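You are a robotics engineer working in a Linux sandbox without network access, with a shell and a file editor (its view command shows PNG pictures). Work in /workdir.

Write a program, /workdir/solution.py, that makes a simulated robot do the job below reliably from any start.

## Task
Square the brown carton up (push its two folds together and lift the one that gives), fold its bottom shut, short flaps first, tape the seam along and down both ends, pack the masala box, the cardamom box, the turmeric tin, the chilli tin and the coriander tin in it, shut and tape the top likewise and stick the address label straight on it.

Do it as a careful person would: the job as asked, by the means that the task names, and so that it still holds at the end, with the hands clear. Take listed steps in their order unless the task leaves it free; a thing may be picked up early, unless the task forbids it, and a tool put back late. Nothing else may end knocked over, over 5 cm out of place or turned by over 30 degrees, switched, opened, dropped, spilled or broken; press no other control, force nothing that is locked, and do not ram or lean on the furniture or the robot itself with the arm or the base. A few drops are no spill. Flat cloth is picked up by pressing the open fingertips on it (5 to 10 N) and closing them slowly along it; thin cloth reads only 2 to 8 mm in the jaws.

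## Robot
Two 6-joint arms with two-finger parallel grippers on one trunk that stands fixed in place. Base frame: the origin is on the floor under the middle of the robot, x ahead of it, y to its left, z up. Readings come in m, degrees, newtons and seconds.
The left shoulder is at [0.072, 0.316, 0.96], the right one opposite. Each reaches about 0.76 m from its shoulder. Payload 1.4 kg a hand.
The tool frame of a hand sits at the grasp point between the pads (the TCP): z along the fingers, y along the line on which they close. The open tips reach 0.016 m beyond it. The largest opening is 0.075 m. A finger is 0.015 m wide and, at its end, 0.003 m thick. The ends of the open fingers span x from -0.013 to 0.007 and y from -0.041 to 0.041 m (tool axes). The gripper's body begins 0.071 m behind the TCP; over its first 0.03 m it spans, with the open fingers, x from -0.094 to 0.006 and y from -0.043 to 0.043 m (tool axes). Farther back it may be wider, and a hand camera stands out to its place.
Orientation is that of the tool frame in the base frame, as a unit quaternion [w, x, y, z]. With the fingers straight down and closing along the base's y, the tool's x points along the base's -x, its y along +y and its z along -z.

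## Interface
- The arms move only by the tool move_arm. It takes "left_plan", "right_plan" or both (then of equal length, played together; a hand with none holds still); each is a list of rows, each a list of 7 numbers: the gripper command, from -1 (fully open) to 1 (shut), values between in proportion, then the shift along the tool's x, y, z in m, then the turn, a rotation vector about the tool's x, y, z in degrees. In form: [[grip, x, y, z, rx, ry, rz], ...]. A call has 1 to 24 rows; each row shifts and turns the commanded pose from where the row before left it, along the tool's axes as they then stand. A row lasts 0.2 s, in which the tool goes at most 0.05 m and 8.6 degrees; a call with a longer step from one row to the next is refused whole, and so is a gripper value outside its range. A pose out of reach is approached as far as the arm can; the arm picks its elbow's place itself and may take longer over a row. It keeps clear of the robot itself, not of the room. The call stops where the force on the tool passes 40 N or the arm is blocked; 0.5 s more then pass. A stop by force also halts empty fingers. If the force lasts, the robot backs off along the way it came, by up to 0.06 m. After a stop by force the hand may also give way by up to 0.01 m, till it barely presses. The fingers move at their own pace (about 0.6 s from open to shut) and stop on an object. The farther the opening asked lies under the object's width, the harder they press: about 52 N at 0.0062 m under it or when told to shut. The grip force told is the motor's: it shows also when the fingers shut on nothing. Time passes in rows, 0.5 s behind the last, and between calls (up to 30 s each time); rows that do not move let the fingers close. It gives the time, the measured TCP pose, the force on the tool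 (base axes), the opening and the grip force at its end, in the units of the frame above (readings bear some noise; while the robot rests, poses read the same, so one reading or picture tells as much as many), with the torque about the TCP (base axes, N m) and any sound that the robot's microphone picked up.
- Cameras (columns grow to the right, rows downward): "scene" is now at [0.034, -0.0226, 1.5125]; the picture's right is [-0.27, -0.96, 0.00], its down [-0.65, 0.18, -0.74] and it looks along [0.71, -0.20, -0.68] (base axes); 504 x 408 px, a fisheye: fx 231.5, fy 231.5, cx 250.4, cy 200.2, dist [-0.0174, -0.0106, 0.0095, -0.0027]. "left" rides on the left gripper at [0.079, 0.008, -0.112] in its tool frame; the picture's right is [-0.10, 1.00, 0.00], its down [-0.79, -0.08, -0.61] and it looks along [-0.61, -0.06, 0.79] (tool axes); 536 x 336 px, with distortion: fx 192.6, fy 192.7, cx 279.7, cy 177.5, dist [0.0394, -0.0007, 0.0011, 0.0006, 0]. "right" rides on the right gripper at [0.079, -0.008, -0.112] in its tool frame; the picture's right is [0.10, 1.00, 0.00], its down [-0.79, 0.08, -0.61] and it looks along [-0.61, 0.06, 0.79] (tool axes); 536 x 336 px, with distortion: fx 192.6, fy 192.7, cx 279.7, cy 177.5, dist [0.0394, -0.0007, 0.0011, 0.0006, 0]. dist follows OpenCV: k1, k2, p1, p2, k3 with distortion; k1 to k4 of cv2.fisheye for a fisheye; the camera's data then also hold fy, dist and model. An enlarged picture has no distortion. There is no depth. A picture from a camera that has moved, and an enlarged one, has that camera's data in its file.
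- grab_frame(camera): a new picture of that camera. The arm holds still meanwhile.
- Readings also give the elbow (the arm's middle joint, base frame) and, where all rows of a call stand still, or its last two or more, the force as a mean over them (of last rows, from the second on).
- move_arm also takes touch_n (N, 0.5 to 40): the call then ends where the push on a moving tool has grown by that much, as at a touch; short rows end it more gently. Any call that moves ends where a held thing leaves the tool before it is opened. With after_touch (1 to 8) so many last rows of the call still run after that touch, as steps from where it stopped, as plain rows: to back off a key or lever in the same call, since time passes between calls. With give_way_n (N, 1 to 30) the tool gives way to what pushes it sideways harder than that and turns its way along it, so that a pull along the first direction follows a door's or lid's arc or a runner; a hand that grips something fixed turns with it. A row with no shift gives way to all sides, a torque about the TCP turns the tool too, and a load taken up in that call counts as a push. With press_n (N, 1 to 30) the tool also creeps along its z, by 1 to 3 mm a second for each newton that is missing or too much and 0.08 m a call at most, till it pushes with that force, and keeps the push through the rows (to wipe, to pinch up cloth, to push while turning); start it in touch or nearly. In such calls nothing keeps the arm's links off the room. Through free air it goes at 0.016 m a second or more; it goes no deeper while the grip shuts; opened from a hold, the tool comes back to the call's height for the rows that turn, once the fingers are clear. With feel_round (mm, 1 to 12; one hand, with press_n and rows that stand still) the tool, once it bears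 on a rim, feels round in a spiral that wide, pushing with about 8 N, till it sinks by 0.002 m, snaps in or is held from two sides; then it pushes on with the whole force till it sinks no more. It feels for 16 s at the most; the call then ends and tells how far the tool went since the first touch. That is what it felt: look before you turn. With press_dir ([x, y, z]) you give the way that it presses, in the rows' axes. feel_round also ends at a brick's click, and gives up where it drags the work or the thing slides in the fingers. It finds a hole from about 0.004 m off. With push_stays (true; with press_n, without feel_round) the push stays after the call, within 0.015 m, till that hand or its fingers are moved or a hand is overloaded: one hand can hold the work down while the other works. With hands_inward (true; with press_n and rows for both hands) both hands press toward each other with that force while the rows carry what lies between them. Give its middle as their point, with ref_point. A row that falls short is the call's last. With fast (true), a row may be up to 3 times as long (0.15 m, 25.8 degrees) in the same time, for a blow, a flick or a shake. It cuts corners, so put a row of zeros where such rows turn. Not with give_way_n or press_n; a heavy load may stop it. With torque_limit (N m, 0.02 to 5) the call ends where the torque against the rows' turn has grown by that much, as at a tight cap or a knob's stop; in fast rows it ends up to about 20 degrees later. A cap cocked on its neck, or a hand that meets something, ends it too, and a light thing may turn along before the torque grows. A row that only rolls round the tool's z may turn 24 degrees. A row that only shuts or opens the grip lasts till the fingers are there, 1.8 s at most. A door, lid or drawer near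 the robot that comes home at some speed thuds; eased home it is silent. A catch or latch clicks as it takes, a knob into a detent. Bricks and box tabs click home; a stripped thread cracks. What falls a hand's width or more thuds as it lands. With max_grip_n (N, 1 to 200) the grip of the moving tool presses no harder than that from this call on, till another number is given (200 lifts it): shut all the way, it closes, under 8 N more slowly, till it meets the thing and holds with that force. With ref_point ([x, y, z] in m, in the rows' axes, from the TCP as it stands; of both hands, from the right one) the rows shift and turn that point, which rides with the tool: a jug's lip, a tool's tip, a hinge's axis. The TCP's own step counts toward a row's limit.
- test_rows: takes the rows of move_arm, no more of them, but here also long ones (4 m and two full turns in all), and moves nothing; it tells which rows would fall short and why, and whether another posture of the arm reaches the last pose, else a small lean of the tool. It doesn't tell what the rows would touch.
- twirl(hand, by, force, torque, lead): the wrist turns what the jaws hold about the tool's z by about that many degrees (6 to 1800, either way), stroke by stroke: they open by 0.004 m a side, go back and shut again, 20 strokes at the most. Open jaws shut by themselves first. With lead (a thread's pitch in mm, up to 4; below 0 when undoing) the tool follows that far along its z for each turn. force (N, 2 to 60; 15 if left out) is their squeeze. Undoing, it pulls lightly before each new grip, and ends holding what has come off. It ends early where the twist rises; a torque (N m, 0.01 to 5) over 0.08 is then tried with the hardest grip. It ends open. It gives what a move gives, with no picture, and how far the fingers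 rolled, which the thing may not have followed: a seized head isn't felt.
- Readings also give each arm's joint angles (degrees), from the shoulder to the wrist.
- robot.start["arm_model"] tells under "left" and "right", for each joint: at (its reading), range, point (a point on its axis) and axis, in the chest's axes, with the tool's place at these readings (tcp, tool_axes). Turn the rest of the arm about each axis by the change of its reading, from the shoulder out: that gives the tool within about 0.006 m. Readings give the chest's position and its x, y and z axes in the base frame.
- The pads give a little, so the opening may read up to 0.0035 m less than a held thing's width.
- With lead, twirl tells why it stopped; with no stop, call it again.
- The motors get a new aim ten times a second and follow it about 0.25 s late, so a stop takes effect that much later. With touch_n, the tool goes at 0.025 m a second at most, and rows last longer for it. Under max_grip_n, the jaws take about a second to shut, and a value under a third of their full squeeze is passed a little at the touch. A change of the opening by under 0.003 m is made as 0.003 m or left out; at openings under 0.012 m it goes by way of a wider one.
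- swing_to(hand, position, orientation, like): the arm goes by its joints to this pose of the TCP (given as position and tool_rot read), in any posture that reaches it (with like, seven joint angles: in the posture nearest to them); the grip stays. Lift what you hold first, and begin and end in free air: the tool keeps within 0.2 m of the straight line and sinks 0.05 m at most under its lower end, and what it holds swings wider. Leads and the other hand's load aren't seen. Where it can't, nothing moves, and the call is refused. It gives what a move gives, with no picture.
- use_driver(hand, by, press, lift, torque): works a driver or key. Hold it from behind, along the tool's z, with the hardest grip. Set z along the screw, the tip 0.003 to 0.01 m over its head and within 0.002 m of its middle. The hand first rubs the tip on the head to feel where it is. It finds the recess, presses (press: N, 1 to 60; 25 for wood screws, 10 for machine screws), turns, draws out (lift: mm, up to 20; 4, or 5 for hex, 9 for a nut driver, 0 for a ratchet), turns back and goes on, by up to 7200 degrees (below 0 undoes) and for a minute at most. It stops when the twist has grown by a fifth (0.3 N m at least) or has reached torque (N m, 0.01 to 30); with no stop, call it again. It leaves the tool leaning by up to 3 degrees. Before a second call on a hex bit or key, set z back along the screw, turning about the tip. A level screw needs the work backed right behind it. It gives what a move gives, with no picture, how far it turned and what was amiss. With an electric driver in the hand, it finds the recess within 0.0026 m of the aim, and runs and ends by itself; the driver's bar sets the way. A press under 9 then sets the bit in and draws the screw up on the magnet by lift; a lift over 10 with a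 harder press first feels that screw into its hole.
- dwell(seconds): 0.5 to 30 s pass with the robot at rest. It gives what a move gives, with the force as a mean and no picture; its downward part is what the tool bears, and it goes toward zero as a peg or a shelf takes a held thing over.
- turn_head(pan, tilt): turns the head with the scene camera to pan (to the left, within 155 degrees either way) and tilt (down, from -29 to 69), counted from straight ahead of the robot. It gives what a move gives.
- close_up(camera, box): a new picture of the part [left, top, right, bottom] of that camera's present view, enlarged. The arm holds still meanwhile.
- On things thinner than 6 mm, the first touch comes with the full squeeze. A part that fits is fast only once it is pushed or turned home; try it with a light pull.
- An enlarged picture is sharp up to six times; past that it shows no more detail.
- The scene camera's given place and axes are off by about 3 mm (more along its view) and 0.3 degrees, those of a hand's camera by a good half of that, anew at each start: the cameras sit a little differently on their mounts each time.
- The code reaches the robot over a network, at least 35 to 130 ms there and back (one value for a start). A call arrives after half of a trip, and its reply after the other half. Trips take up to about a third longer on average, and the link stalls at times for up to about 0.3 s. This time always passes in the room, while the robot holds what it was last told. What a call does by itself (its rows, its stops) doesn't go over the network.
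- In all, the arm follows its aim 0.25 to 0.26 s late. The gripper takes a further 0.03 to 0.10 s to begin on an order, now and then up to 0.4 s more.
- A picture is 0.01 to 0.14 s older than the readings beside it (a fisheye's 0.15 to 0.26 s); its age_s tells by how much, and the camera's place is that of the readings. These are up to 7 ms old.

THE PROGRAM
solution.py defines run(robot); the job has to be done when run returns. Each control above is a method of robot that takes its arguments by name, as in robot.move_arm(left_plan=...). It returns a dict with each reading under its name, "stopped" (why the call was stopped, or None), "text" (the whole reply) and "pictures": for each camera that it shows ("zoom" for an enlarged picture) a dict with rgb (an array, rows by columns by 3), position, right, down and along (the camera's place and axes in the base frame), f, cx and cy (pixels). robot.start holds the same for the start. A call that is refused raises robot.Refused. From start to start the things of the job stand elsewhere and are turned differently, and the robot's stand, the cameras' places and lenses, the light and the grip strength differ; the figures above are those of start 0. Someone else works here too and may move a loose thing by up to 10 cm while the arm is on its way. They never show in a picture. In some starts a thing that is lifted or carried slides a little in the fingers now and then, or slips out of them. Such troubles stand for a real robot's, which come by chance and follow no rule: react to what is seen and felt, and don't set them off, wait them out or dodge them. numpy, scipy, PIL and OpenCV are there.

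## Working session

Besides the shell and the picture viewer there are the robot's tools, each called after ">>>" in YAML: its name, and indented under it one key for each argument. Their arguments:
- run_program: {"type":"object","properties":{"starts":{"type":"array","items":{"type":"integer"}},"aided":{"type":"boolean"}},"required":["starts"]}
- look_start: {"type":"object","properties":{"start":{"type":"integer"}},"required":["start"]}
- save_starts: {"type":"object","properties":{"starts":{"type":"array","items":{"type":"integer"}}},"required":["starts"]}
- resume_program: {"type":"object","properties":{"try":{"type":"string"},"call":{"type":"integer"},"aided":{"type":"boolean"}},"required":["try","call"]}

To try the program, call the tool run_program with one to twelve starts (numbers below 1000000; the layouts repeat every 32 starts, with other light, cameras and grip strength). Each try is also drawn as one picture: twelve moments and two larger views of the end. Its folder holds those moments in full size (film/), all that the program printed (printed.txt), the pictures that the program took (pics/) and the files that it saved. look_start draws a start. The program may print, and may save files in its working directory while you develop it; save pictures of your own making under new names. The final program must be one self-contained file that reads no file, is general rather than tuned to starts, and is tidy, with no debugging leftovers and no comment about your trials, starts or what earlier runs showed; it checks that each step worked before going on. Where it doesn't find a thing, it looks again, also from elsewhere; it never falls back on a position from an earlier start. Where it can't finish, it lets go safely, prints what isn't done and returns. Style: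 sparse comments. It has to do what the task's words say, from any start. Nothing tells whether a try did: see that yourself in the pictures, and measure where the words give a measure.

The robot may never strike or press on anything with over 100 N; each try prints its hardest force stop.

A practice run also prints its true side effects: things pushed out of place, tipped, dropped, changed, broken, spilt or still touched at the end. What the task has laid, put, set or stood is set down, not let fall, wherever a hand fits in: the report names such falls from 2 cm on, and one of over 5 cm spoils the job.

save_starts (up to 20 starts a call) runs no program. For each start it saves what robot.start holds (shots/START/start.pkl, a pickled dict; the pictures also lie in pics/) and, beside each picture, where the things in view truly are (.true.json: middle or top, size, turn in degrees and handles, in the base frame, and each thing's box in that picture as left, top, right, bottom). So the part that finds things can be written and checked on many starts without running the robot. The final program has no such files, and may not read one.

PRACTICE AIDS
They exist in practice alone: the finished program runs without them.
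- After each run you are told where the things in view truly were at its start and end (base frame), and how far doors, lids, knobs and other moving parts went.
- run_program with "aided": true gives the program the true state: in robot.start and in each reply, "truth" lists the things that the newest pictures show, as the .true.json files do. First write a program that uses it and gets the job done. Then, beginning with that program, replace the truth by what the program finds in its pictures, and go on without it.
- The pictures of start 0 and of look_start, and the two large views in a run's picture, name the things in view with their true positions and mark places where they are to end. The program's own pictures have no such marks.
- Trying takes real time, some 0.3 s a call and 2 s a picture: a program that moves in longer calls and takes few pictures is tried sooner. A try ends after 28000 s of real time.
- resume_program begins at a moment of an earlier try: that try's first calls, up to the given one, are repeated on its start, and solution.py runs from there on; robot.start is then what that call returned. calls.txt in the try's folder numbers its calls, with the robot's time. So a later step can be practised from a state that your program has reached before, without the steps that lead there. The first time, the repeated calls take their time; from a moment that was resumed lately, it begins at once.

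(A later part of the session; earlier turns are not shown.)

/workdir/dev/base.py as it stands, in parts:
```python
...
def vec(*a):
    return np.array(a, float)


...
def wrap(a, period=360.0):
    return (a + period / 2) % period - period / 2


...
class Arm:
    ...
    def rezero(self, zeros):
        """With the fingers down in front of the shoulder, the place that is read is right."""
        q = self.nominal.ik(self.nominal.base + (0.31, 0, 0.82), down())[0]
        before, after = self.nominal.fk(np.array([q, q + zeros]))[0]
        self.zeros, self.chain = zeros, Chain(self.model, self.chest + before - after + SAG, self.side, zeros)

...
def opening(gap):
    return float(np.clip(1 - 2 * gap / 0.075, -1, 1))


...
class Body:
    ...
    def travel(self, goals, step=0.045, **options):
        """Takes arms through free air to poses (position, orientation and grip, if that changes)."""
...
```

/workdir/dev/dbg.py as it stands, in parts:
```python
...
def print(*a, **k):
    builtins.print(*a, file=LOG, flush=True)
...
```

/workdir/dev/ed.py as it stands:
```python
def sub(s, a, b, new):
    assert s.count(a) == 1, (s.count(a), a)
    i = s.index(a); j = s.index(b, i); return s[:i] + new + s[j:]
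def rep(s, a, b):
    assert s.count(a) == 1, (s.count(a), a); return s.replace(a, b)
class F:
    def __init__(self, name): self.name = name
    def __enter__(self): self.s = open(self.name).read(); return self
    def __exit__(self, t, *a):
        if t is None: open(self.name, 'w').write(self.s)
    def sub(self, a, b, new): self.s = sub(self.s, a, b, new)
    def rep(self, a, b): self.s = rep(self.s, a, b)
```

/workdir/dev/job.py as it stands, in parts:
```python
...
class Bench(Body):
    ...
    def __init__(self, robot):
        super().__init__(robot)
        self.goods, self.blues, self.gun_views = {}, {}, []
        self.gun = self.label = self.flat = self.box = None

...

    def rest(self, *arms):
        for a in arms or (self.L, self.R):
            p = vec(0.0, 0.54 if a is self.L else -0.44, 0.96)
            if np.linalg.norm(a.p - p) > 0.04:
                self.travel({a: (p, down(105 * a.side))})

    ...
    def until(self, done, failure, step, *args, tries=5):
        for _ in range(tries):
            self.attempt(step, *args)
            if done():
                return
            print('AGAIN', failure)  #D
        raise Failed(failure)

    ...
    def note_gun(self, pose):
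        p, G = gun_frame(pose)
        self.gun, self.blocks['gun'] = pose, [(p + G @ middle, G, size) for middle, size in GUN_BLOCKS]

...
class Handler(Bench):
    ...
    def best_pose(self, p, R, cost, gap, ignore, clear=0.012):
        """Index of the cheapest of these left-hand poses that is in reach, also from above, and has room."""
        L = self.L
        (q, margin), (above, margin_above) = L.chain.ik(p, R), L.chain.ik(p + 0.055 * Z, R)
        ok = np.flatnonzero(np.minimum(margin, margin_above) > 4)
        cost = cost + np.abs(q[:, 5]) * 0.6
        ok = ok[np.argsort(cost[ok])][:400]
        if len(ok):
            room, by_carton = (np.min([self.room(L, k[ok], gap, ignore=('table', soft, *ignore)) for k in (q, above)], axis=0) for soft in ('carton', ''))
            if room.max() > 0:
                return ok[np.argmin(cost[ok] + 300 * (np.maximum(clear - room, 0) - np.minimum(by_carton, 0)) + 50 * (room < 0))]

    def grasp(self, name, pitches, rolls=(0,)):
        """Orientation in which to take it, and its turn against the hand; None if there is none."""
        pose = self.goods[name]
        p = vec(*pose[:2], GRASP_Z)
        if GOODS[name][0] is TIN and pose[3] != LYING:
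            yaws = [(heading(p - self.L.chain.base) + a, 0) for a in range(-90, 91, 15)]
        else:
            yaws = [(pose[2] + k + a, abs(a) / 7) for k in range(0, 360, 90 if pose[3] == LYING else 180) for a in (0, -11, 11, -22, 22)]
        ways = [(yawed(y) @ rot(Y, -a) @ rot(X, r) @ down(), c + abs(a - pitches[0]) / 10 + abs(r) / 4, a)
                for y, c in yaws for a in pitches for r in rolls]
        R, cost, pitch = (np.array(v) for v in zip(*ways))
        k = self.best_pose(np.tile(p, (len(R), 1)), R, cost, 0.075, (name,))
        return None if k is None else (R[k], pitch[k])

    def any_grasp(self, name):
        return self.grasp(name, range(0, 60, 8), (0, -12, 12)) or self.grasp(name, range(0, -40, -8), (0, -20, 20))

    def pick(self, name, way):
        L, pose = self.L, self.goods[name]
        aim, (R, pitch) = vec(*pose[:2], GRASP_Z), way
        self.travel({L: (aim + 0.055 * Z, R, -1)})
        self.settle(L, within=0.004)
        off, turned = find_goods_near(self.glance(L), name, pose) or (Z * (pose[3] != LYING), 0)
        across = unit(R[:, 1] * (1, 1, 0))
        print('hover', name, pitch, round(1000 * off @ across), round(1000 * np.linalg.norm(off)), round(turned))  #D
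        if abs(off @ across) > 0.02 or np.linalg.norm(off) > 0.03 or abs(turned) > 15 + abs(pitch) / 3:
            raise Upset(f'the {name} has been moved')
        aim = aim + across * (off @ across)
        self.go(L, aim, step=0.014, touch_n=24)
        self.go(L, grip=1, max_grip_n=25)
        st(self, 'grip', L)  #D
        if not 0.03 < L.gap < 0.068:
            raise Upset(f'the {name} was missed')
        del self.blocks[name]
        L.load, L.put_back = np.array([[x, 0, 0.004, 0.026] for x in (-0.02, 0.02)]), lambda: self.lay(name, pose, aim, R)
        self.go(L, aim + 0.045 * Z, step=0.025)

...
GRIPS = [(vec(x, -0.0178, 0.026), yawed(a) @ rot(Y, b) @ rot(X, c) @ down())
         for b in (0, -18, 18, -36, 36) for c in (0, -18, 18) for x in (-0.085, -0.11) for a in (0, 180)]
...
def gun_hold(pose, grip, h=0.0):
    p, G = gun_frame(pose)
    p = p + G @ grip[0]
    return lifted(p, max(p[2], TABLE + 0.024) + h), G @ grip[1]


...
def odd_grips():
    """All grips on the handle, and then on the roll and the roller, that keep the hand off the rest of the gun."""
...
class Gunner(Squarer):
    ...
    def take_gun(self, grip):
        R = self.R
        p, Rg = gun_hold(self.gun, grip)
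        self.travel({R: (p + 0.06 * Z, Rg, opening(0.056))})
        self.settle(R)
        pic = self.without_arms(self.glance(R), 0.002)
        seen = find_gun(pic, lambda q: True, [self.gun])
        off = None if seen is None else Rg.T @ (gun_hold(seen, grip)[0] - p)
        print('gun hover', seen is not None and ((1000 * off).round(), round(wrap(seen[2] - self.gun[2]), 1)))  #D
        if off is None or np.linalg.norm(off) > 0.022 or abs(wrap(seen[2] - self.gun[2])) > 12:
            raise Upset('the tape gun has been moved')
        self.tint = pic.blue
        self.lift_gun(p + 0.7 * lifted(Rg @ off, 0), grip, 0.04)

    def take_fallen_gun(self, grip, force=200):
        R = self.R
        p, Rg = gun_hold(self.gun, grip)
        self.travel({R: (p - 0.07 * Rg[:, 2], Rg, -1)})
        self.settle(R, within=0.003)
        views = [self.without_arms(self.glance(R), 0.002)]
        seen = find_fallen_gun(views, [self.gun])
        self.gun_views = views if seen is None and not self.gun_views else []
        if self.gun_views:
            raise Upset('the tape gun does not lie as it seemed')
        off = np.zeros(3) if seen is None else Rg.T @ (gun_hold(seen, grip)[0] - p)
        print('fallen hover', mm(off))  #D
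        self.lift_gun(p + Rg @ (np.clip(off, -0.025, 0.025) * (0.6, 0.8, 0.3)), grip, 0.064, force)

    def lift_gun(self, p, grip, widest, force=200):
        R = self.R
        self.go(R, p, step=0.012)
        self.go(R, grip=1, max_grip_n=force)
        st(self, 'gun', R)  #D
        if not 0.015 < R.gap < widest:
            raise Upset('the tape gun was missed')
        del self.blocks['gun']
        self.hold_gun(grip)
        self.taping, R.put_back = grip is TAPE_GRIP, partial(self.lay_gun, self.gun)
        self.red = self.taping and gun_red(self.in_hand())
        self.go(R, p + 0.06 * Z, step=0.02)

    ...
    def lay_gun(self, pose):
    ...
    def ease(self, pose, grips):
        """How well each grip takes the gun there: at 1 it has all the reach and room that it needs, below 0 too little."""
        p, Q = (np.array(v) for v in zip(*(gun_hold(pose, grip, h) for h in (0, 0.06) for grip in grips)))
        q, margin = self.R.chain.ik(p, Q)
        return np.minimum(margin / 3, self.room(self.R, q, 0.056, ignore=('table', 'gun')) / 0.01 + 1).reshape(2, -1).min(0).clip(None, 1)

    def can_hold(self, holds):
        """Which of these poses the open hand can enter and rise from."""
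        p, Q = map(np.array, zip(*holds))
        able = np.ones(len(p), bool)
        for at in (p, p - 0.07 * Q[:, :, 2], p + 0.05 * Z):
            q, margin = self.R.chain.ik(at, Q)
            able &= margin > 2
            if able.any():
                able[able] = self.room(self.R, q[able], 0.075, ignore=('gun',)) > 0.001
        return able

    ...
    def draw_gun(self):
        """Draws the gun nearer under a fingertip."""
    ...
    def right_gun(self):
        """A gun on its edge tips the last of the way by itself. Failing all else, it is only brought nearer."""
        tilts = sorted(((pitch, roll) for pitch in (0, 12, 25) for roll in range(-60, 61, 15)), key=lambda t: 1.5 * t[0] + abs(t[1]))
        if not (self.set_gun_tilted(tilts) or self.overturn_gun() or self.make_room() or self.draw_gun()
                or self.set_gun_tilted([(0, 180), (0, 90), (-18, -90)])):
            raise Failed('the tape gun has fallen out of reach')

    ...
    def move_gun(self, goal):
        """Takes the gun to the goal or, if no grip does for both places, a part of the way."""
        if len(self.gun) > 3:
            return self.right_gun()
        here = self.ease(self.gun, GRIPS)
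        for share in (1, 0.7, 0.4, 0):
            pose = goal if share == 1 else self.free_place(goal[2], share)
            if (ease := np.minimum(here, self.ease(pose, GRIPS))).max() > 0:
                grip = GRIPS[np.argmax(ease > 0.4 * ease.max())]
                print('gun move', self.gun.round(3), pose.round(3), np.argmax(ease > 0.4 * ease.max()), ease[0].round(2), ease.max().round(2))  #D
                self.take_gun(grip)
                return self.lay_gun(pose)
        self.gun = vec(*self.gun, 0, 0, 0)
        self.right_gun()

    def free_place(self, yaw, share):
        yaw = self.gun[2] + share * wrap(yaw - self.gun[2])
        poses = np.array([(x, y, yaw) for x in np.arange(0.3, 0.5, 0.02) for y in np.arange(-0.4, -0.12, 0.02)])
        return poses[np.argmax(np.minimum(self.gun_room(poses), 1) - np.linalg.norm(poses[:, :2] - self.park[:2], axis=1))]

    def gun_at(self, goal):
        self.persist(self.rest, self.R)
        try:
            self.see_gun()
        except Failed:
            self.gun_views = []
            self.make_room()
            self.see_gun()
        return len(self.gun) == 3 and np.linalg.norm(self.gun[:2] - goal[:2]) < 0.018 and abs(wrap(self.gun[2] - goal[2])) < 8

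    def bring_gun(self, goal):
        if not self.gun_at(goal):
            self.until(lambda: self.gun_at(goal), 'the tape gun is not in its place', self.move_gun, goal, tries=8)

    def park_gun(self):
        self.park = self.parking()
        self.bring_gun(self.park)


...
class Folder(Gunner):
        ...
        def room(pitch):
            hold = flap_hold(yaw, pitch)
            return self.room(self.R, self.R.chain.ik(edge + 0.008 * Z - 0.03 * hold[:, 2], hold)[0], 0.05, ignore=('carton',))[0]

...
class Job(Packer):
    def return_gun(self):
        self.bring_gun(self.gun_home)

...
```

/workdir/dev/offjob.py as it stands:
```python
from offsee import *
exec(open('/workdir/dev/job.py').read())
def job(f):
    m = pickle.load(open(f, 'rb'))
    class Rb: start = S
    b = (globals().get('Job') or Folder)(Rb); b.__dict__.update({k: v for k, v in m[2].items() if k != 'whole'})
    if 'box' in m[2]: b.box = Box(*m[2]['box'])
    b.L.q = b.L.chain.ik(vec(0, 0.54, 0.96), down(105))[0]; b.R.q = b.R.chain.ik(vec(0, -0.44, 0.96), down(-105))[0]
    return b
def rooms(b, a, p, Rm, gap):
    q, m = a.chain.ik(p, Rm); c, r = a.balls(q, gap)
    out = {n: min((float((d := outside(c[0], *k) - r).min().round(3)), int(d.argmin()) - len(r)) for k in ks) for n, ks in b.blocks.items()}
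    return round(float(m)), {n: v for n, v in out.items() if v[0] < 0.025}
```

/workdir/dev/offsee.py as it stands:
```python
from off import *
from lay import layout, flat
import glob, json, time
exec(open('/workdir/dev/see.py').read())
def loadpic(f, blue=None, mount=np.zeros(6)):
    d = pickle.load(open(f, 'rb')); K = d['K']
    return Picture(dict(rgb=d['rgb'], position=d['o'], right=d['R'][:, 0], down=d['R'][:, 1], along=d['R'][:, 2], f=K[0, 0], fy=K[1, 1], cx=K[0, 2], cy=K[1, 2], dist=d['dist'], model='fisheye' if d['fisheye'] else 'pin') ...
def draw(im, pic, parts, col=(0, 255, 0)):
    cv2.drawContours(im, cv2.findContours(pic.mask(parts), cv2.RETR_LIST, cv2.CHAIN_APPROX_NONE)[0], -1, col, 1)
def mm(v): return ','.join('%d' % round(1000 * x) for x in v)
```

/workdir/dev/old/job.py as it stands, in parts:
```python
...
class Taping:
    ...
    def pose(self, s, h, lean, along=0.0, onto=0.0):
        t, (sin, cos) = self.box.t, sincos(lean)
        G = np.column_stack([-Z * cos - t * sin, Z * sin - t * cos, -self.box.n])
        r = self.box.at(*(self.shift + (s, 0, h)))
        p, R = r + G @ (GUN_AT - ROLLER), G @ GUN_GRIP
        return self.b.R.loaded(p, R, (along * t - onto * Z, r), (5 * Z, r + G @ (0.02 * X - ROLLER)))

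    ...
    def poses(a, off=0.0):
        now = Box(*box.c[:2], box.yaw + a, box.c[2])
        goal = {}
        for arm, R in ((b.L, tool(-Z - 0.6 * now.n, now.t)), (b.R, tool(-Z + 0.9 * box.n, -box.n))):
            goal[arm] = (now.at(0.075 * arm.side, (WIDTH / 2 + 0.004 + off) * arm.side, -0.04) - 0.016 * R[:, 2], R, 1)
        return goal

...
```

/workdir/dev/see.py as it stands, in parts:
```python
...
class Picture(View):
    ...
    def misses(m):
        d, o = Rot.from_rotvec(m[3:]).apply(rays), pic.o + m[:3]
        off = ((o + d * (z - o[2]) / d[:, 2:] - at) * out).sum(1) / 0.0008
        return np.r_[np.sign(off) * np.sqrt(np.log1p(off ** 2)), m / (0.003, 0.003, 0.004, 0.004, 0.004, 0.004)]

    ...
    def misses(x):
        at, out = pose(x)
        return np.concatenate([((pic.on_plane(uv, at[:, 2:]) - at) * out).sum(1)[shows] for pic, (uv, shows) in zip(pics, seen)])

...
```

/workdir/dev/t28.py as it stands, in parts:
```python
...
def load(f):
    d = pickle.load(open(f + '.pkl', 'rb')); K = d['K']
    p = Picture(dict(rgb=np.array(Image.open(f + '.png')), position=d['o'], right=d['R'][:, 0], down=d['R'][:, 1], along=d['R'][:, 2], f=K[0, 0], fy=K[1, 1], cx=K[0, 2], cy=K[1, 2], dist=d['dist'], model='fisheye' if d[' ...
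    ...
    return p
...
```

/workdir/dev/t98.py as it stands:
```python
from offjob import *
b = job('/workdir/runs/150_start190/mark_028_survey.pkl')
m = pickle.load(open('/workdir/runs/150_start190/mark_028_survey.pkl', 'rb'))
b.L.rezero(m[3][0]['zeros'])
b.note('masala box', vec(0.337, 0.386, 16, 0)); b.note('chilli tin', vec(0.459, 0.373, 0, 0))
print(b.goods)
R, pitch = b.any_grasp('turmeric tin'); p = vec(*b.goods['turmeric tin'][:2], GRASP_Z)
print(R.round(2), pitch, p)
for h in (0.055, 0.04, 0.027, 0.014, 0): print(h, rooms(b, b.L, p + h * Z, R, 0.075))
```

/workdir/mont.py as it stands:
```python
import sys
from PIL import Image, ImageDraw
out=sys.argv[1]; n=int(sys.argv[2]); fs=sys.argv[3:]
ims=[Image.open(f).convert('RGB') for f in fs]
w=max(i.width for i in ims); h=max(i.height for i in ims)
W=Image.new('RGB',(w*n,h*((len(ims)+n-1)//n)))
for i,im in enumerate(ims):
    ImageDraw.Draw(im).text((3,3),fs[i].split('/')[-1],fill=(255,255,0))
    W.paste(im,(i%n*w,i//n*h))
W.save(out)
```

```bash
cd /workdir/runs; ls 150_start190 | grep "pick.png" | head -5; ls 150_start164 | grep "gun.png" | tail -4; python3 /workdir/mont.py /tmp/m.png 3 150_start190/$(ls 150_start190 | grep "pick.png" | sed -n 3p) 150_start164/$(ls 150_start164 | grep "see_gun.png" | tail -1) 150_start164/$(ls 150_start164 | grep "take_gun.png" | tail -1); grep -n "GRIPS\|def gun_hold\|def odd_grips\|def end_grip" -A0 /workdir/dev/job.py | head; sed -n 520,556p /workdir/dev/job.py
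```

```text
p015_pick.png
p016_pick.png
p017_pick.png
p019_pick.png
p021_pick.png
p095_take_gun.png
p096_see_gun.png
p097_take_gun.png
p098_see_gun.png
524:GRIPS = [(vec(x, -0.0178, 0.026), yawed(a) @ rot(Y, b) @ rot(X, c) @ down())
--
531:def gun_hold(pose, grip, h=0.0):
--
537:def end_grip(turn, swing, skew=0):
--
546:def odd_grips():
--
761:        here = self.ease(self.gun, GRIPS)
--
ROLLER = vec(0.1425, -0.0505, 0.029)
CARRY_GRIP = (vec(-0.085, -0.0178, 0.026), down())
TAPE_GRIP = (vec(-0.047, -0.0178, 0.027), rot(Y, -15) @ tool(-Z, X))
LIGHT_SQUEEZE = 10
GRIPS = [(vec(x, -0.0178, 0.026), yawed(a) @ rot(Y, b) @ rot(X, c) @ down())
         for b in (0, -18, 18, -36, 36) for c in (0, -18, 18) for x in (-0.085, -0.11) for a in (0, 180)]
GUN_BALLS = np.array([(x, -0.0178, 0.029, 0.017) for x in np.linspace(-0.14, -0.03, 6)]
                     + [(0.037 + 0.04 * np.cos(a), 0.0085 + 0.04 * np.sin(a), z, 0.015) for a in np.linspace(0, 6, 12) for z in (0.014, 0.044)]
                     + [(x, y, z, 0.012) for x, y in ((0.1425, -0.0505), (0.12, -0.04), (0.1, -0.03)) for z in (0.011, 0.047)])


def gun_hold(pose, grip, h=0.0):
    p, G = gun_frame(pose)
    p = p + G @ grip[0]
    return lifted(p, max(p[2], TABLE + 0.024) + h), G @ grip[1]


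def end_grip(turn, swing, skew=0):
    return vec(-0.128, -0.0178, 0.029), rot(Y, swing) @ rot(X, skew) @ yawed(turn) @ down()


def reared(pose, pitch, roll=0.0):
    """The gun with its handle raised and its nose where it was."""
    return vec(*(pose[:2] + 0.15 * (1 - sincos(pitch)[1]) * yawed(pose[2])[:2, 0]), pose[2], pitch, roll, 0)


def odd_grips():
    """All grips on the handle, and then on the roll and the roller, that keep the hand off the rest of the gun."""
    handle = [(vec(x, -0.0178, 0.029), rot(X, c) @ yawed(a) @ rot(Y, b) @ down())
              for b in (0, -20, 20, -40, 40, -55, 55) for x in (-0.07, -0.05, -0.095, -0.12) for c in (0, 90, 180, 270) for a in (0, 180)]
    roll = [(middle + out * (d := yawed(a) @ X), tool(-d, k * np.cross(d, Z)))
            for middle, out in ((ROLL.mean(0), 0.035), (ROLLER, -0.004)) for a in range(0, 360, 8) for k in (1, -1)]
    hand = hand_spheres(0.075)
    return [(at, Q) for at, Q in handle + roll
            if min((outside(at + hand[:, :3] @ Q.T, middle, np.eye(3), size) - hand[:, 3]).min() for middle, size in GUN_BLOCKS) > 0.004]
```

View /tmp/m.png

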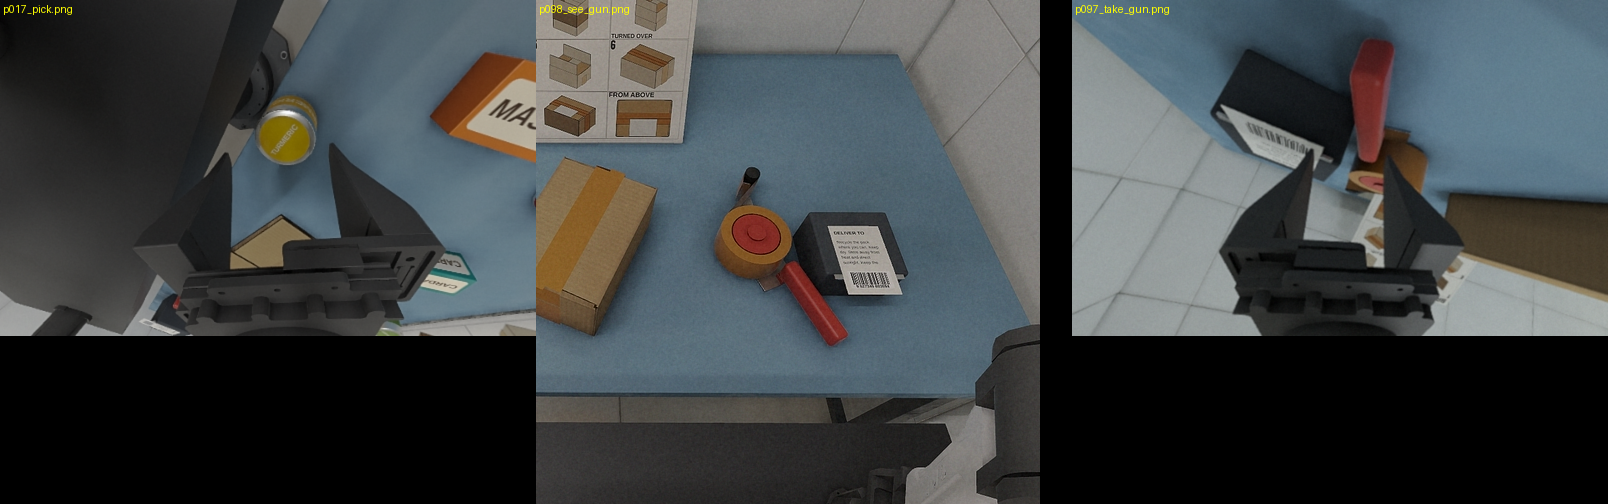

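```bash
cd /workdir/dev; grep -h "gun move" ../runs/1[345]*/log.txt | awk '{print $(NF-2), $(NF-1), $NF}' | sort | uniq -c | sort -k4 -n | head -40; cat > t99.py <<'EOF'
from offjob import *
f = '/workdir/runs/150_start164/mark_629_tape_seam2.pkl'
b = job(f); m = pickle.load(open(f, 'rb')); b.R.rezero(m[3][1]['zeros'])
b.note_gun(vec(0.428, -0.31, 23.3)); print(b.label, b.park)
keys = [(bb, c, x, a) for bb in (0, -18, 18, -36, 36) for c in (0, -18, 18) for x in (-0.085, -0.11) for a in (0, 180)]
e = b.ease(b.gun, GRIPS)
for k in np.argsort(-e)[:8]: print(k, keys[k], e[k].round(2), rooms(b, b.R, *gun_hold(b.gun, GRIPS[k]), 0.056), rooms(b, b.R, *gun_hold(b.gun, GRIPS[k]), 0.04)[1].get('feeder'))
g = odd_grips(); ok = np.flatnonzero(b.can_hold(gun_hold(vec(*b.gun, 0, 0, 0), k) for k in g)); print(len(ok))
for k in ok[:6]: print(g[k][0], g[k][1][:, 2].round(2), g[k][1][:, 1].round(2))
EOF
python3 t99.py
```

```text
      1 42 -1.05 0.26
      3 42 -1.05 0.31
      2 42 -1.05 0.32
      1 42 -1.05 0.34
      1 1 -1.19 1.0
      1 1 -3.83 1.0
      1 1 -4.81 1.0
      1 1 -6.97 1.0
    110 0 1.0 1.0
[ 0.403 -0.429  0.4  ] [  0.375  -0.21  -35.   ]
42 (-36, -18, -0.11, 0) 0.27 (13, {'table': (0.004, -110), 'feeder': (-0.007, -97), 'gun': (0.01, -93)}) (-0.002, -105)
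55 (36, -18, -0.11, 180) 0.13 (11, {'table': (-0.002, -56), 'feeder': (-0.009, -100), 'gun': (0.005, -79)}) (-0.004, -100)
31 (18, -18, -0.11, 180) 0.11 (0, {'table': (0.002, -108), 'feeder': (-0.008, -100), 'gun': (0.007, -87)}) (-0.005, -100)
18 (-18, -18, -0.11, 0) -0.15 (28, {'table': (0.003, -110), 'feeder': (-0.012, -85), 'gun': (0.011, -101)}) (-0.01, -85)
6 (0, -18, -0.11, 0) -0.37 (44, {'table': (0.003, -108), 'feeder': (-0.014, -87), 'gun': (0.0, -56)}) (-0.01, -87)
38 (-36, 0, -0.11, 0) -0.38 (24, {'table': (0.011, -110), 'feeder': (-0.014, -89), 'gun': (0.015, -106)}) (-0.009, -79)
52 (36, -18, -0.085, 0) -0.48 (22, {'table': (-0.002, -56), 'feeder': (-0.015, -103), 'gun': (-0.035, -51)}) (-0.008, -101)
28 (18, -18, -0.085, 0) -0.52 (39, {'table': (0.002, -108), 'feeder': (-0.015, -99), 'gun': (-0.032, -56)}) (-0.01, -93)
0
```

```bash
cd /workdir/dev; python3 - <<'EOF'
from ed import *
with F('job.py') as f:
    f.rep("self.goods, self.blues, self.gun_views = {}, {}, []", "self.goods, self.blues, self.gun_views, self.misses = {}, {}, [], []")
    f.rep("""    def rest(self, *arms):
""", """    def missed(self, p, R):
        \"\"\"How often a grasp has just failed at about each of these poses.\"\"\"
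        return sum(((np.linalg.norm(p - at, axis=1) < 0.02) & ((R * Q).sum((1, 2)) > 2.85) for at, Q in self.misses), np.zeros(len(p)))

    def rest(self, *arms):
""")
    f.rep("cost = cost + np.abs(q[:, 5]) * 0.6\n", "cost = cost + np.abs(q[:, 5]) * 0.6 + 3 * self.missed(p, R)\n")
    f.rep("c + abs(a - pitches[0]) / 10 + abs(r) / 4, a)", "c + abs(a - pitches[0]) / 10 + (a < 0) + abs(r) / 4, a)")
    f.rep("return self.grasp(name, range(0, 60, 8), (0, -12, 12)) or self.grasp(name, range(0, -40, -8), (0, -20, 20))",
          "return self.grasp(name, sorted(range(-32, 60, 8), key=abs), (0, -12, 12, -20, 20))")
    f.rep("""        self.travel({L: (aim + 0.055 * Z, R, -1)})
""", """        self.misses.append((aim, R))
        self.travel({L: (aim + 0.055 * Z, R, -1)})
""")
    f.rep("""        del self.blocks[name]
""", """        del self.blocks[name], self.misses[:]
""")
    f.rep("""        del self.blocks['gun']
""", """        del self.blocks['gun'], self.misses[:]
""")
    f.rep("""        self.travel({R: (p + 0.06 * Z, Rg, opening(0.056))})
""", """        self.misses.append((p, Rg))
        self.travel({R: (p + 0.06 * Z, Rg, opening(0.056))})
""")
    f.rep("""        self.travel({R: (p - 0.07 * Rg[:, 2], Rg, -1)})
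""", """        self.misses.append((p, Rg))
        self.travel({R: (p - 0.07 * Rg[:, 2], Rg, -1)})
""")
    f.rep("""        return np.minimum(margin / 3, self.room(self.R, q, 0.056, ignore=('table', 'gun')) / 0.01 + 1).reshape(2, -1).min(0).clip(None, 1)
""", """        ease = np.minimum(margin / 3, self.room(self.R, q, 0.056, ignore=('table', 'gun')) / 0.01 + 1).clip(None, 1)
        return (ease - 0.2 * self.missed(p, Q)).reshape(2, -1).min(0)
""")
    f.rep("able = np.ones(len(p), bool)", "able = self.missed(p, Q) < 2")
    f.sub("            if (ease := np.minimum(here, self.ease(pose, GRIPS))).max() > 0:", "    def free_place(", """            if (able := np.minimum(here, self.ease(pose, GRIPS)) > 0.7).any():
                print('gun move', self.gun.round(3), pose.round(3), able.argmax())  #D
                self.take_gun(GRIPS[able.argmax()])
                return self.lay_gun(pose)
        if not self.draw_gun():
            self.gun = vec(*self.gun, 0, 0, 0)
            self.right_gun()

""")
    f.rep("def gun_at(self, goal):", "def gun_at(self, goal, slack):")
    f.rep("< 0.018 and abs(wrap(self.gun[2] - goal[2])) < 8", "< 0.018 * slack and abs(wrap(self.gun[2] - goal[2])) < 8 * slack")
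    f.sub("    def bring_gun(self, goal):", "    def park_gun(", """    def bring_gun(self, goal, slack=1):
        if not self.gun_at(goal, slack):
            self.until(partial(self.gun_at, goal, slack), 'the tape gun is not in its place', self.move_gun, goal, tries=10)

""")
    f.rep("self.bring_gun(self.gun_home)", "self.bring_gun(self.gun_home, 2)")
EOF
python3 t98.py | tail -8; grep -n "def draw_gun" -A17 job.py; grep -l drawn ../runs/*/log.txt; grep -n "left the tool" ../runs/150_start164/calls.txt | head -3; sed -n 630,648p ../runs/150_start164/calls.txt | cut -c1-100
```

```text
[[-0.9   0.15 -0.4 ]
 [ 0.14  0.99  0.06]
 [ 0.41  0.   -0.91]] -24 [0.208 0.278 0.768]
0.055 (35, {})
0.04 (39, {'turmeric tin': (0.017, -108)})
0.027 (42, {'turmeric tin': (0.012, -111)})
0.014 (43, {'trunk': (0.022, -22), 'turmeric tin': (0.011, -104)})
0 (43, {'table': (0.012, -109), 'trunk': (0.012, -22), 'turmeric tin': (0.011, -104)})
717:    def draw_gun(self):
718-        """Draws the gun nearer under a fingertip."""
719-        R, (p, G) = self.R, gun_frame(self.gun)
720-        start, by = p + lifted(G @ ROLL.mean(0), (ROLL @ G[2]).max() + 0.005), lifted(self.free_place(0, 0) - self.gun[:3], 0)
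721-
722-        def press(s, h=0.0, force=0.0):
723-            tip = start + s * by + h * Z
724-            return fingertip(R, tip, R.leant(tip + 0.05 * Z, down(heading(start - R.chain.base))), force * (0.5 * (s > 0) * unit(by) - Z))
725-
726-        if np.linalg.norm(by) > 0.04 and R.margin(*press(0, 0.04)[:2]) > 0:
727-            self.travel({R: press(0, 0.04)})
728-            self.settle(R, within=0.004)
729-            deep = self.feel({R: press(0)}, -Z, 0.015)[R]
730-            self.move({R: [press(s, -deep, 12) for s in np.linspace(0, 1, 6)]}, step=0.014, rest=1)
731-            st(self, 'drawn', R)  #D
732-            self.go(R, *press(1, 0.05))
733-            return True
734-
../runs/067_start34/log.txt
../runs/067_start41/log.txt
../runs/067_start53/log.txt
../runs/068_start34/log.txt
../runs/068_start41/log.txt
../runs/068_start53/log.txt
../runs/070_start34/log.txt
../runs/070_start41/log.txt
../runs/070_start56/log.txt
../runs/087_start65/log.txt
../runs/087_start66/log.txt
../runs/088_start64/log.txt
../runs/088_start65/log.txt
../runs/088_start66/log.txt
../runs/088_start67/log.txt
../runs/096_start96/log.txt
../runs/096_start97/log.txt
../runs/096_start98/log.txt
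../runs/096_start99/log.txt
../runs/098_start100/log.txt
../runs/098_start101/log.txt
../runs/098_start102/log.txt
../runs/098_start103/log.txt
../runs/107_start104/log.txt
../runs/107_start105/log.txt
../runs/107_start106/log.txt
../runs/107_start107/log.txt
../runs/108_start104/log.txt
../runs/108_start105/log.txt
../runs/108_start106/log.txt
../runs/108_start109/log.txt
../runs/119_start109/log.txt
../runs/121_start109/log.txt
../runs/122_start110/log.txt
../runs/122_start111/log.txt
../runs/122_start112/log.txt
../runs/122_start113/log.txt
../runs/122_start114/log.txt
../runs/122_start138/log.txt
../runs/133_start110/log.txt
../runs/133_start111/log.txt
../runs/133_start112/log.txt
../runs/133_start113/log.txt
../runs/133_start114/log.txt
../runs/133_start115/log.txt
../runs/133_start116/log.txt
../runs/133_start117/log.txt
../runs/133_start118/log.txt
../runs/133_start119/log.txt
../runs/133_start120/log.txt
../runs/133_start138/log.txt
../runs/137_start121/log.txt
../runs/137_start122/log.txt
../runs/137_start123/log.txt
../runs/137_start125/log.txt
../runs/137_start127/log.txt
../runs/137_start128/log.txt
../runs/137_start129/log.txt
../runs/137_start130/log.txt
../runs/137_start131/log.txt
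../runs/137_start132/log.txt
../runs/137_start133/log.txt
../runs/140_start134/log.txt
../runs/140_start135/log.txt
../runs/140_start136/log.txt
../runs/140_start137/log.txt
../runs/140_start139/log.txt
../runs/140_start140/log.txt
../runs/140_start141/log.txt
../runs/140_start149/log.txt
../runs/140_start152/log.txt
../runs/140_start158/log.txt
../runs/140_start162/log.txt
../runs/140_start220/log.txt
../runs/148_start142/log.txt
../runs/148_start143/log.txt
../runs/148_start144/log.txt
../runs/148_start145/log.txt
../runs/148_start146/log.txt
../runs/148_start147/log.txt
../runs/148_start148/log.txt
../runs/148_start150/log.txt
../runs/148_start151/log.txt
../runs/148_start153/log.txt
../runs/148_start170/log.txt
../runs/148_start173/log.txt
../runs/150_start154/log.txt
../runs/150_start155/log.txt
../runs/150_start157/log.txt
../runs/150_start159/log.txt
../runs/150_start160/log.txt
../runs/150_start161/log.txt
../runs/150_start163/log.txt
../runs/150_start164/log.txt
../runs/150_start165/log.txt
../runs/150_start166/log.txt
../runs/150_start194/log.txt
630 1273.0 s close_up
631 1280.6 s move_arm
632 1280.6 s grab_frame
633 1282.5 s move_arm
634 1283.7 s move_arm
635 1284.8 s move_arm
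636 1287.8 s move_arm
637 1288.8 s move_arm
638 1290.0 s move_arm
639 1291.0 s move_arm
640 1295.4 s move_arm
641 1295.4 s close_up
642 1301.8 s move_arm
643 1304.7 s move_arm
644 1305.7 s move_arm
645 1305.7 s grab_frame
646 1307.6 s move_arm
647 1308.5 s move_arm
648 1309.9 s move_arm
```

```bash
cd /workdir; cat sm2; for r in 140 148 150; do ./sm2 $r | grep -v "start164\|start190\|start170\|start142\|start136\|start141" | sed 's/(right hand): the held thing left the tool/RSLIP/g; s/(left hand): the held thing left the tool/LSLIP/g; s/the force on the tool passed its limit at/F/g; s/out of reach, : //g; s/=stick_label@[0-9]*//' | cut -c1-520; done
```

```text
#!/bin/bash
# troubles only, each with the mark before it
/workdir/sm $1 | python3 -c "
import sys,re
for l in sys.stdin:
    l=l.strip()
    if l.startswith('#'): print(l,end=' '); continue
    out=[]; last=''
    for k in l.split(';'):
        k=k.strip()
        if k.startswith('='): last=k
        elif k and 'POSTURE on end' not in k and not ('TIGHT' in k and ('pack_one' in k or 'steer_box' in k)):
            if last: out.append(last); last=''
            out.append(k)
    print('; '.join(out+[last]))
"
## 140_start134 =shut_bottom@258; UPSET lay_tape 3 RSLIP; AGAIN the seam is not taped; =spread_flaps@402; [t=887.2] left hand row 4 (row 4: the arm would meet the robot's body; short by 0.012 m and 0.0 degrees); UPSET pack_one left hand out of reach,; AGAIN the masala box is not in the carton; [t=900.5] left hand row 4 (row 4: the arm would meet the robot's body; short by 0.014 m and 0.0 degrees); UPSET pack_one left hand out of reach,; AGAIN the masala box is not in the carton; 
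## 140_start135 [t=181.3] STOP 3 (left hand): force at 41 N; UPSET overbend 3 (left hand): force at 41 N; UPSET the chilli tin has been moved; =spread_flaps@415; UPSET pack_one the chilli tin was missed; AGAIN the chilli tin is not in the carton; =pack@529; AGAIN moved; 
## 140_start137 UPSET the chilli tin has been moved; 
## 140_start139 =pack@507; AGAIN moved; 
## 140_start140 =spread_flaps@396; UPSET pack_one the coriander tin has been moved; AGAIN the coriander tin is not in the carton; 
## 140_start149 =turn_over@381; fetch 649,-120,919 -95 -119 4 0; UPSET fetch_box the flap was missed; fetch 643,-61,919 -95 -119 9 0; fetch 313,-10,919 -112 -119 0 0; =shut_top@609; UPSET lay_tape 3 RSLIP; AGAIN the seam is not taped; =return_gun@714; [t=1555.2] right hand row 4 (row 4: the arm can't take that pose from this posture; short by 0.03 m and 6.0; 
## 140_start152 
## 140_start158 UPSET 2 LSLIP; [t=121.4] left hand row 2 (row 2: the arm would meet the robot's body; short by 0.009 m and 0.0 degrees); UPSET left hand out of reach,; [t=140.2] left hand row 2 (row 2: the arm would meet the robot's body; short by 0.003 m and 0.0 degrees); UPSET left hand out of reach,; [t=156.7] left hand row 1 (row 1: the arm would meet the robot's body; short by 0.01 m and 0.0 degrees); UPSET left hand out of reach,; =shut_bottom@308; [t=802.1] right hand row 1 (row 1: the arm can't take that po
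## 140_start162 =tape_seam@338; POSTURE upside down; =turn_over@386; fetch 671,-125,919 -106 -119 17 0; fetch 312,-12,919 -110 -119 0 0; =spread_flaps@448; UPSET pack_one 6 LSLIP; AGAIN the coriander tin is not in the carton; =tape_seam2@752; UPSET move_gun 1 RSLIP; AGAIN the tape gun is not in its place; 
## 140_start220 UPSET 1 LSLIP; 
## 148_start143 
## 148_start144 =shut_bottom@263; AGAIN the seam is not taped; 
## 148_start145 
## 148_start146 =spread_flaps@405; UPSET pack_one the turmeric tin has been moved; AGAIN the turmeric tin is not in the carton; 
## 148_start147 =spread_flaps@410; UPSET pack_one 4 LSLIP; AGAIN the turmeric tin is not in the carton; 
## 148_start148 =spread_flaps@383; UPSET pack_one 2 LSLIP; AGAIN the chilli tin is not in the carton; 
## 148_start150 [t=107.2] STOP 3 (left hand): force at 51 N; UPSET 3 (left hand): force at 51 N; =pack@537; AGAIN moved; 
## 148_start151 =square@105; UPSET move_gun 7 RSLIP; AGAIN the tape gun is not in its place; =shut_bottom@264; UPSET lay_tape 1 RSLIP; AGAIN the seam is not taped; =tape_seam@375; POSTURE upside down; =spread_flaps@465; UPSET pack_one the masala box has been moved; AGAIN the masala box is not in the carton; 
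## 148_start153 =shut_bottom@250; [t=706.2] right hand row 1 (row 1: the arm can't take that pose from this posture; short by 0.0 m and 3.0 de; UPSET lay_tape right hand out of reach,; =shut_top@535; UPSET lay_tape the tape gun has slid in the fingers; AGAIN the seam is not taped; [t=1244.5] left hand row 2 (row 2: joint 4 at its end (1 is at the shoulder); short by 0.017 m and 2.0 degre; [t=1251.1] right hand row 2 (row 2: the arm would meet the robot's body; short by 0.017 m and 2.0 degrees); 
## 148_start173 =shut_bottom@256; AGAIN the seam is not taped; 
## 150_start154 =tape_seam@316; POSTURE upside down; =tape_seam2@636; UPSET move_gun 1 RSLIP; AGAIN the tape gun is not in its place; 
## 150_start155 UPSET the cardamom box was missed; =shut_bottom@281; TIGHT route right [ 0.036 -0.01 -0.01 ] take_gun; 
## 150_start157 UPSET 2 LSLIP; UPSET 4 LSLIP; =spread_flaps@442; UPSET pack_one the turmeric tin was missed; AGAIN the turmeric tin is not in the carton; 
## 150_start159 
## 150_start160 =shut_bottom@244; AGAIN the seam is not taped; =pack@602; AGAIN moved; 
## 150_start161 =spread_flaps@401; UPSET pack_one 1 LSLIP; AGAIN the chilli tin is not in the carton; 
## 150_start163 =spread_flaps@409; [t=1026.9] heard: thud; UPSET pack_one 6 LSLIP; AGAIN the chilli tin is not in the carton; 
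## 150_start165 
## 150_start166 UPSET the cardamom box has been moved; =tape_seam2@629; [t=1305.4] right hand row 1 (row 1: the arm can't take that pose from this posture; short by 0.0 m and 3.0 d; UPSET move_gun right hand out of reach,; 
## 150_start194 
```

```bash
cd /workdir; ./lg2 140 149 "== tape_seam " 42 | cut -c1-150 | grep -v "T: *$" ; echo ......; ./lg2 150 154 "== tape_seam " 22 | cut -c1-150; echo ......; ./lg2 148 151 "== tape_seam " 22 | cut -c1-150
```

```text
== tape_seam @362 t=803 cpu=65
 clamp l t821 478,104,869 e 21,4,2 F 2,8,-2 gap 65.5
 clamp r t821 398,-54,875 e 0,-23,-26 F -2,-7,-3 
 T: bc 479,87,866/154
slack 0.0034028118743884284
 tips ['-8,82,2', '-2,-72,9']
 T: bc 484,87,917/153
 tips ['-6,79,7', '-12,-74,7']
 T: bc 467,89,938/161
 tips ['-6,79,4', '-9,-75,5']
 T: bc 455,89,945/161/88
 tips ['-7,79,7', '-12,-76,1']
 T: bc 441,90,947/166
 tips ['-6,77,8', '-10,-77,-2']
 T: bc 426,90,926/171/91
lying [ 0.4116 0.0166 -12. ]
 rolled l t834 483,140,866 e 5,-2,7 F -5,0,1 gap 65.5
 rolled r t834 430,-123,862 e 3,0,-1 F 5,0,-3 
 T: bc 629,46,856/-5/92 
seen box 655,-45 175,0,-8,11,-15,0 err 33,-15 0.1 92
POSTURE upright
== turn_over @381 t=850 cpu=68
fetch 649,-120,919 -95 -119 4 0
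 flap r t864 651,-118,906 e 2,2,1 F -5,-2,-1 
 T: bc 610,96,844/-5 
pitch 88
UPSET fetch_box the flap was missed
seen box 650,14 175,0,7,10,-14,4 err 47,-6 -0.3 90
fetch 643,-61,919 -95 -119 9 0
 flap r t896 642,-63,901 e -2,-2,-4 F 3,2,2 gap 2.7
 T: bc 548,99/-4 
pitch 88
 set r t903 396,-54,906 e -3,-3,3 F 1,0,2 gap 2.5
 T: bc 365,132,805/-29/88 
seen box 341,60 158,0,-2,-1,0,-1 err 1,-1 0.4 90
fetch 313,-10,919 -112 -119 0 0
 flap r t929 315,-7,905 e 2,2,0 F -1,-1,1 gap 2.5
 T: bc 371,134/-22
pitch 88
 set r t934 400,-50,904 e 1,1,1 F -1,-1,2 gap 2.5
 T: bc 471,83/-29/89
seen box 436,15 151,0,-2,-2,0,0 err 1,-1 -0.0 90
......
== tape_seam @316 t=673 cpu=56
 clamp l t692 477,98,865 e 19,4,-3 F 4,8,-4 gap 66.0
 clamp r t692 396,-59,876 e 1,-25,-26 F -5,-7,2 
 T: bc 479,83,867/154
slack 0.004289917384989267
 tips ['-7,83,-3', '-4,-71,8']
 T: bc 482,84,916/153
 tips ['-2,78,1', '-12,-74,7']
 T: bc 465,85,940/161/91
 tips ['-2,79,-1', '-12,-74,7']
 T: bc 457,87,949/161/89
 tips ['-1,79,-1', '-11,-74,5']
 T: bc 443,90,948/163/89
 tips ['-2,78,1', '-11,-75,0']
 T: bc 430,92,925/168/89
lying [ 0.4116 0.0166 -12. ]
 rolled l t705 481,142,863 e 4,0,3 F -6,-2,1 gap 66.0
 rolled r t705 430,-121,866 e 4,2,3 F 4,0,-1 
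 T: bc 468,84,866/169 
seen box 452,9 169,0,90,90,90,90 err -2,0 0.2 90
POSTURE upside down
 pinch l t726 534,77,900 e 0,-1,0 F 0,1,1 
......
== tape_seam @375 t=793 cpu=76
 clamp l t814 468,81,864 e 16,6,-4 F 2,6,-2 gap 65.7
 clamp r t814 398,-83,874 e 2,-24,-25 F -4,-8,-2 
 T: bc 470,62,867/157
slack 0.00493309803506875
 tips ['-2,80,-1', '-4,-74,6']
 T: bc 471,64,916/157
 tips ['2,76,5', '-15,-76,5']
 T: bc 454,70,942/166/92
 tips ['-1,78,2', '-16,-76,5']
 T: bc 449,76,957/166/92
 tips ['-2,78,5', '-15,-76,1']
 T: bc 440,83,958/168/93
 tips ['-2,78,1', '-13,-76,0']
 T: bc 429,91,930/168
lying [ 0.4116 0.0166 -12. ]
 rolled l t826 482,141,861 e 5,-1,1 F -5,0,0 gap 65.7
 rolled r t826 432,-122,865 e 6,1,2 F 6,0,-2 
 T: bc 468,83,866/168 
seen box 452,9 169,0,90,90,90,90 err 0,1 0.6 90
POSTURE upside down
 pinch l t847 531,78,900 e -3,1,0 F -2,2,0 
```

```bash
cd /workdir/runs; for d in 140_start135 150_start155 150_start157; do grep -B3 -A3 "was missed" $d/log.txt | cut -c1-150; echo ...; done; grep -B3 -A3 "at 51 N" 148_start150/log.txt | cut -c1-150 | head -12; grep -B4 -A2 "take_gun" 150_start155/log.txt | cut -c1-150;  grep -B2 -A6 "thud" 150_start163/log.txt | cut -c1-150
```

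```text
slot chilli tin 74,33 7
hover chilli tin 4 2 5 0
   grip l t995 282,514,767 e 3,3,-1 F 0,0,1 gap 0.0
UPSET pack_one the chilli tin was missed
seen box 442,0 148,0,-41,-34,-46,-40 err 1,-2 0.5 90
AGAIN the chilli tin is not in the carton
slot chilli tin 74,33 7
...
   put l t95 278,524,770 e 0,-1,4 F -1,-1,11 gap 52.4
hover cardamom box 0 3 3 2
   grip l t109 526,331,769 e 2,0,1 F -3,-1,1 gap 0.0
UPSET the cardamom box was missed
hover cardamom box 0 0 3 1
   grip l t127 433,313,770 e 2,2,2 F -1,0,1 gap 46.7
   put l t135 338,633,772 e 0,3,6 F 0,3,11 gap 46.7
...
slot turmeric tin 74,-33 62
hover turmeric tin 4 9 19 0
   grip l t1035 247,472,767 e 2,2,-1 F 0,0,1 gap 0.0
UPSET pack_one the turmeric tin was missed
seen box 434,26 151,0,-40,-30,-37,-38 err 1,-2 0.9 90
AGAIN the turmeric tin is not in the carton
slot turmeric tin 74,-33 63
...
   put l t88 333,452,768 e 3,2,0 F -2,0,2 gap 52.2
hover cardamom box 16 4 4 -2
   grip l t100 575,323,770 e 4,-1,2 F 0,0,2 gap 46.7
   [t=107.2] STOP stopped in row 3 (left hand): the force on the tool passed its limit at 51 N 
UPSET stopped in row 3 (left hand): the force on the tool passed its limit at 51 N (the readings are from after the stop); the commanded pose is now t
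   put l t116 570,325,767 e -1,1,5 F -1,-1,1 gap 46.5
hover cardamom box 8 3 3 -2
   grip l t134 562,330,764 e -1,-1,-4 F 0,0,2 gap 46.5
   shut r t630 427,-22,930 e 18,19,17 F 1,1,11 gap 0.0
   T: bbf=90 brown carton 480,69,866/151/90 fbf=90 lbf=96 rbf=95
seen box 445,5 151,0,90,90,44,52 err -3,2 -0.1 90
== shut_bottom @281 t=645 cpu=54
   TIGHT route right [ 0.036 -0.01  -0.01 ] take_gun
gun hover (array([-1., -2., -0.]), np.float64(0.3))
   gun r t663 300,-174,768 e 1,0,1 F 0,0,3 gap 21.9
hover chilli tin 4 0 2 0
   grip l t1023 511,473,772 e 4,2,4 F -1,0,2 gap 52.5
   [t=1026.9] heard: thud
   [t=1026.9] STOP stopped in row 6 (left hand): the held thing left the tool
UPSET pack_one stopped in row 6 (left hand): the held thing left the tool; the commanded pose is now the measured one
seen box 431,14 148,0,-41,-37,-42,-43 err 0,-2 0.3 90
AGAIN the chilli tin is not in the carton
slot chilli tin 74,33 7
hover chilli tin 12 3 3 0
```

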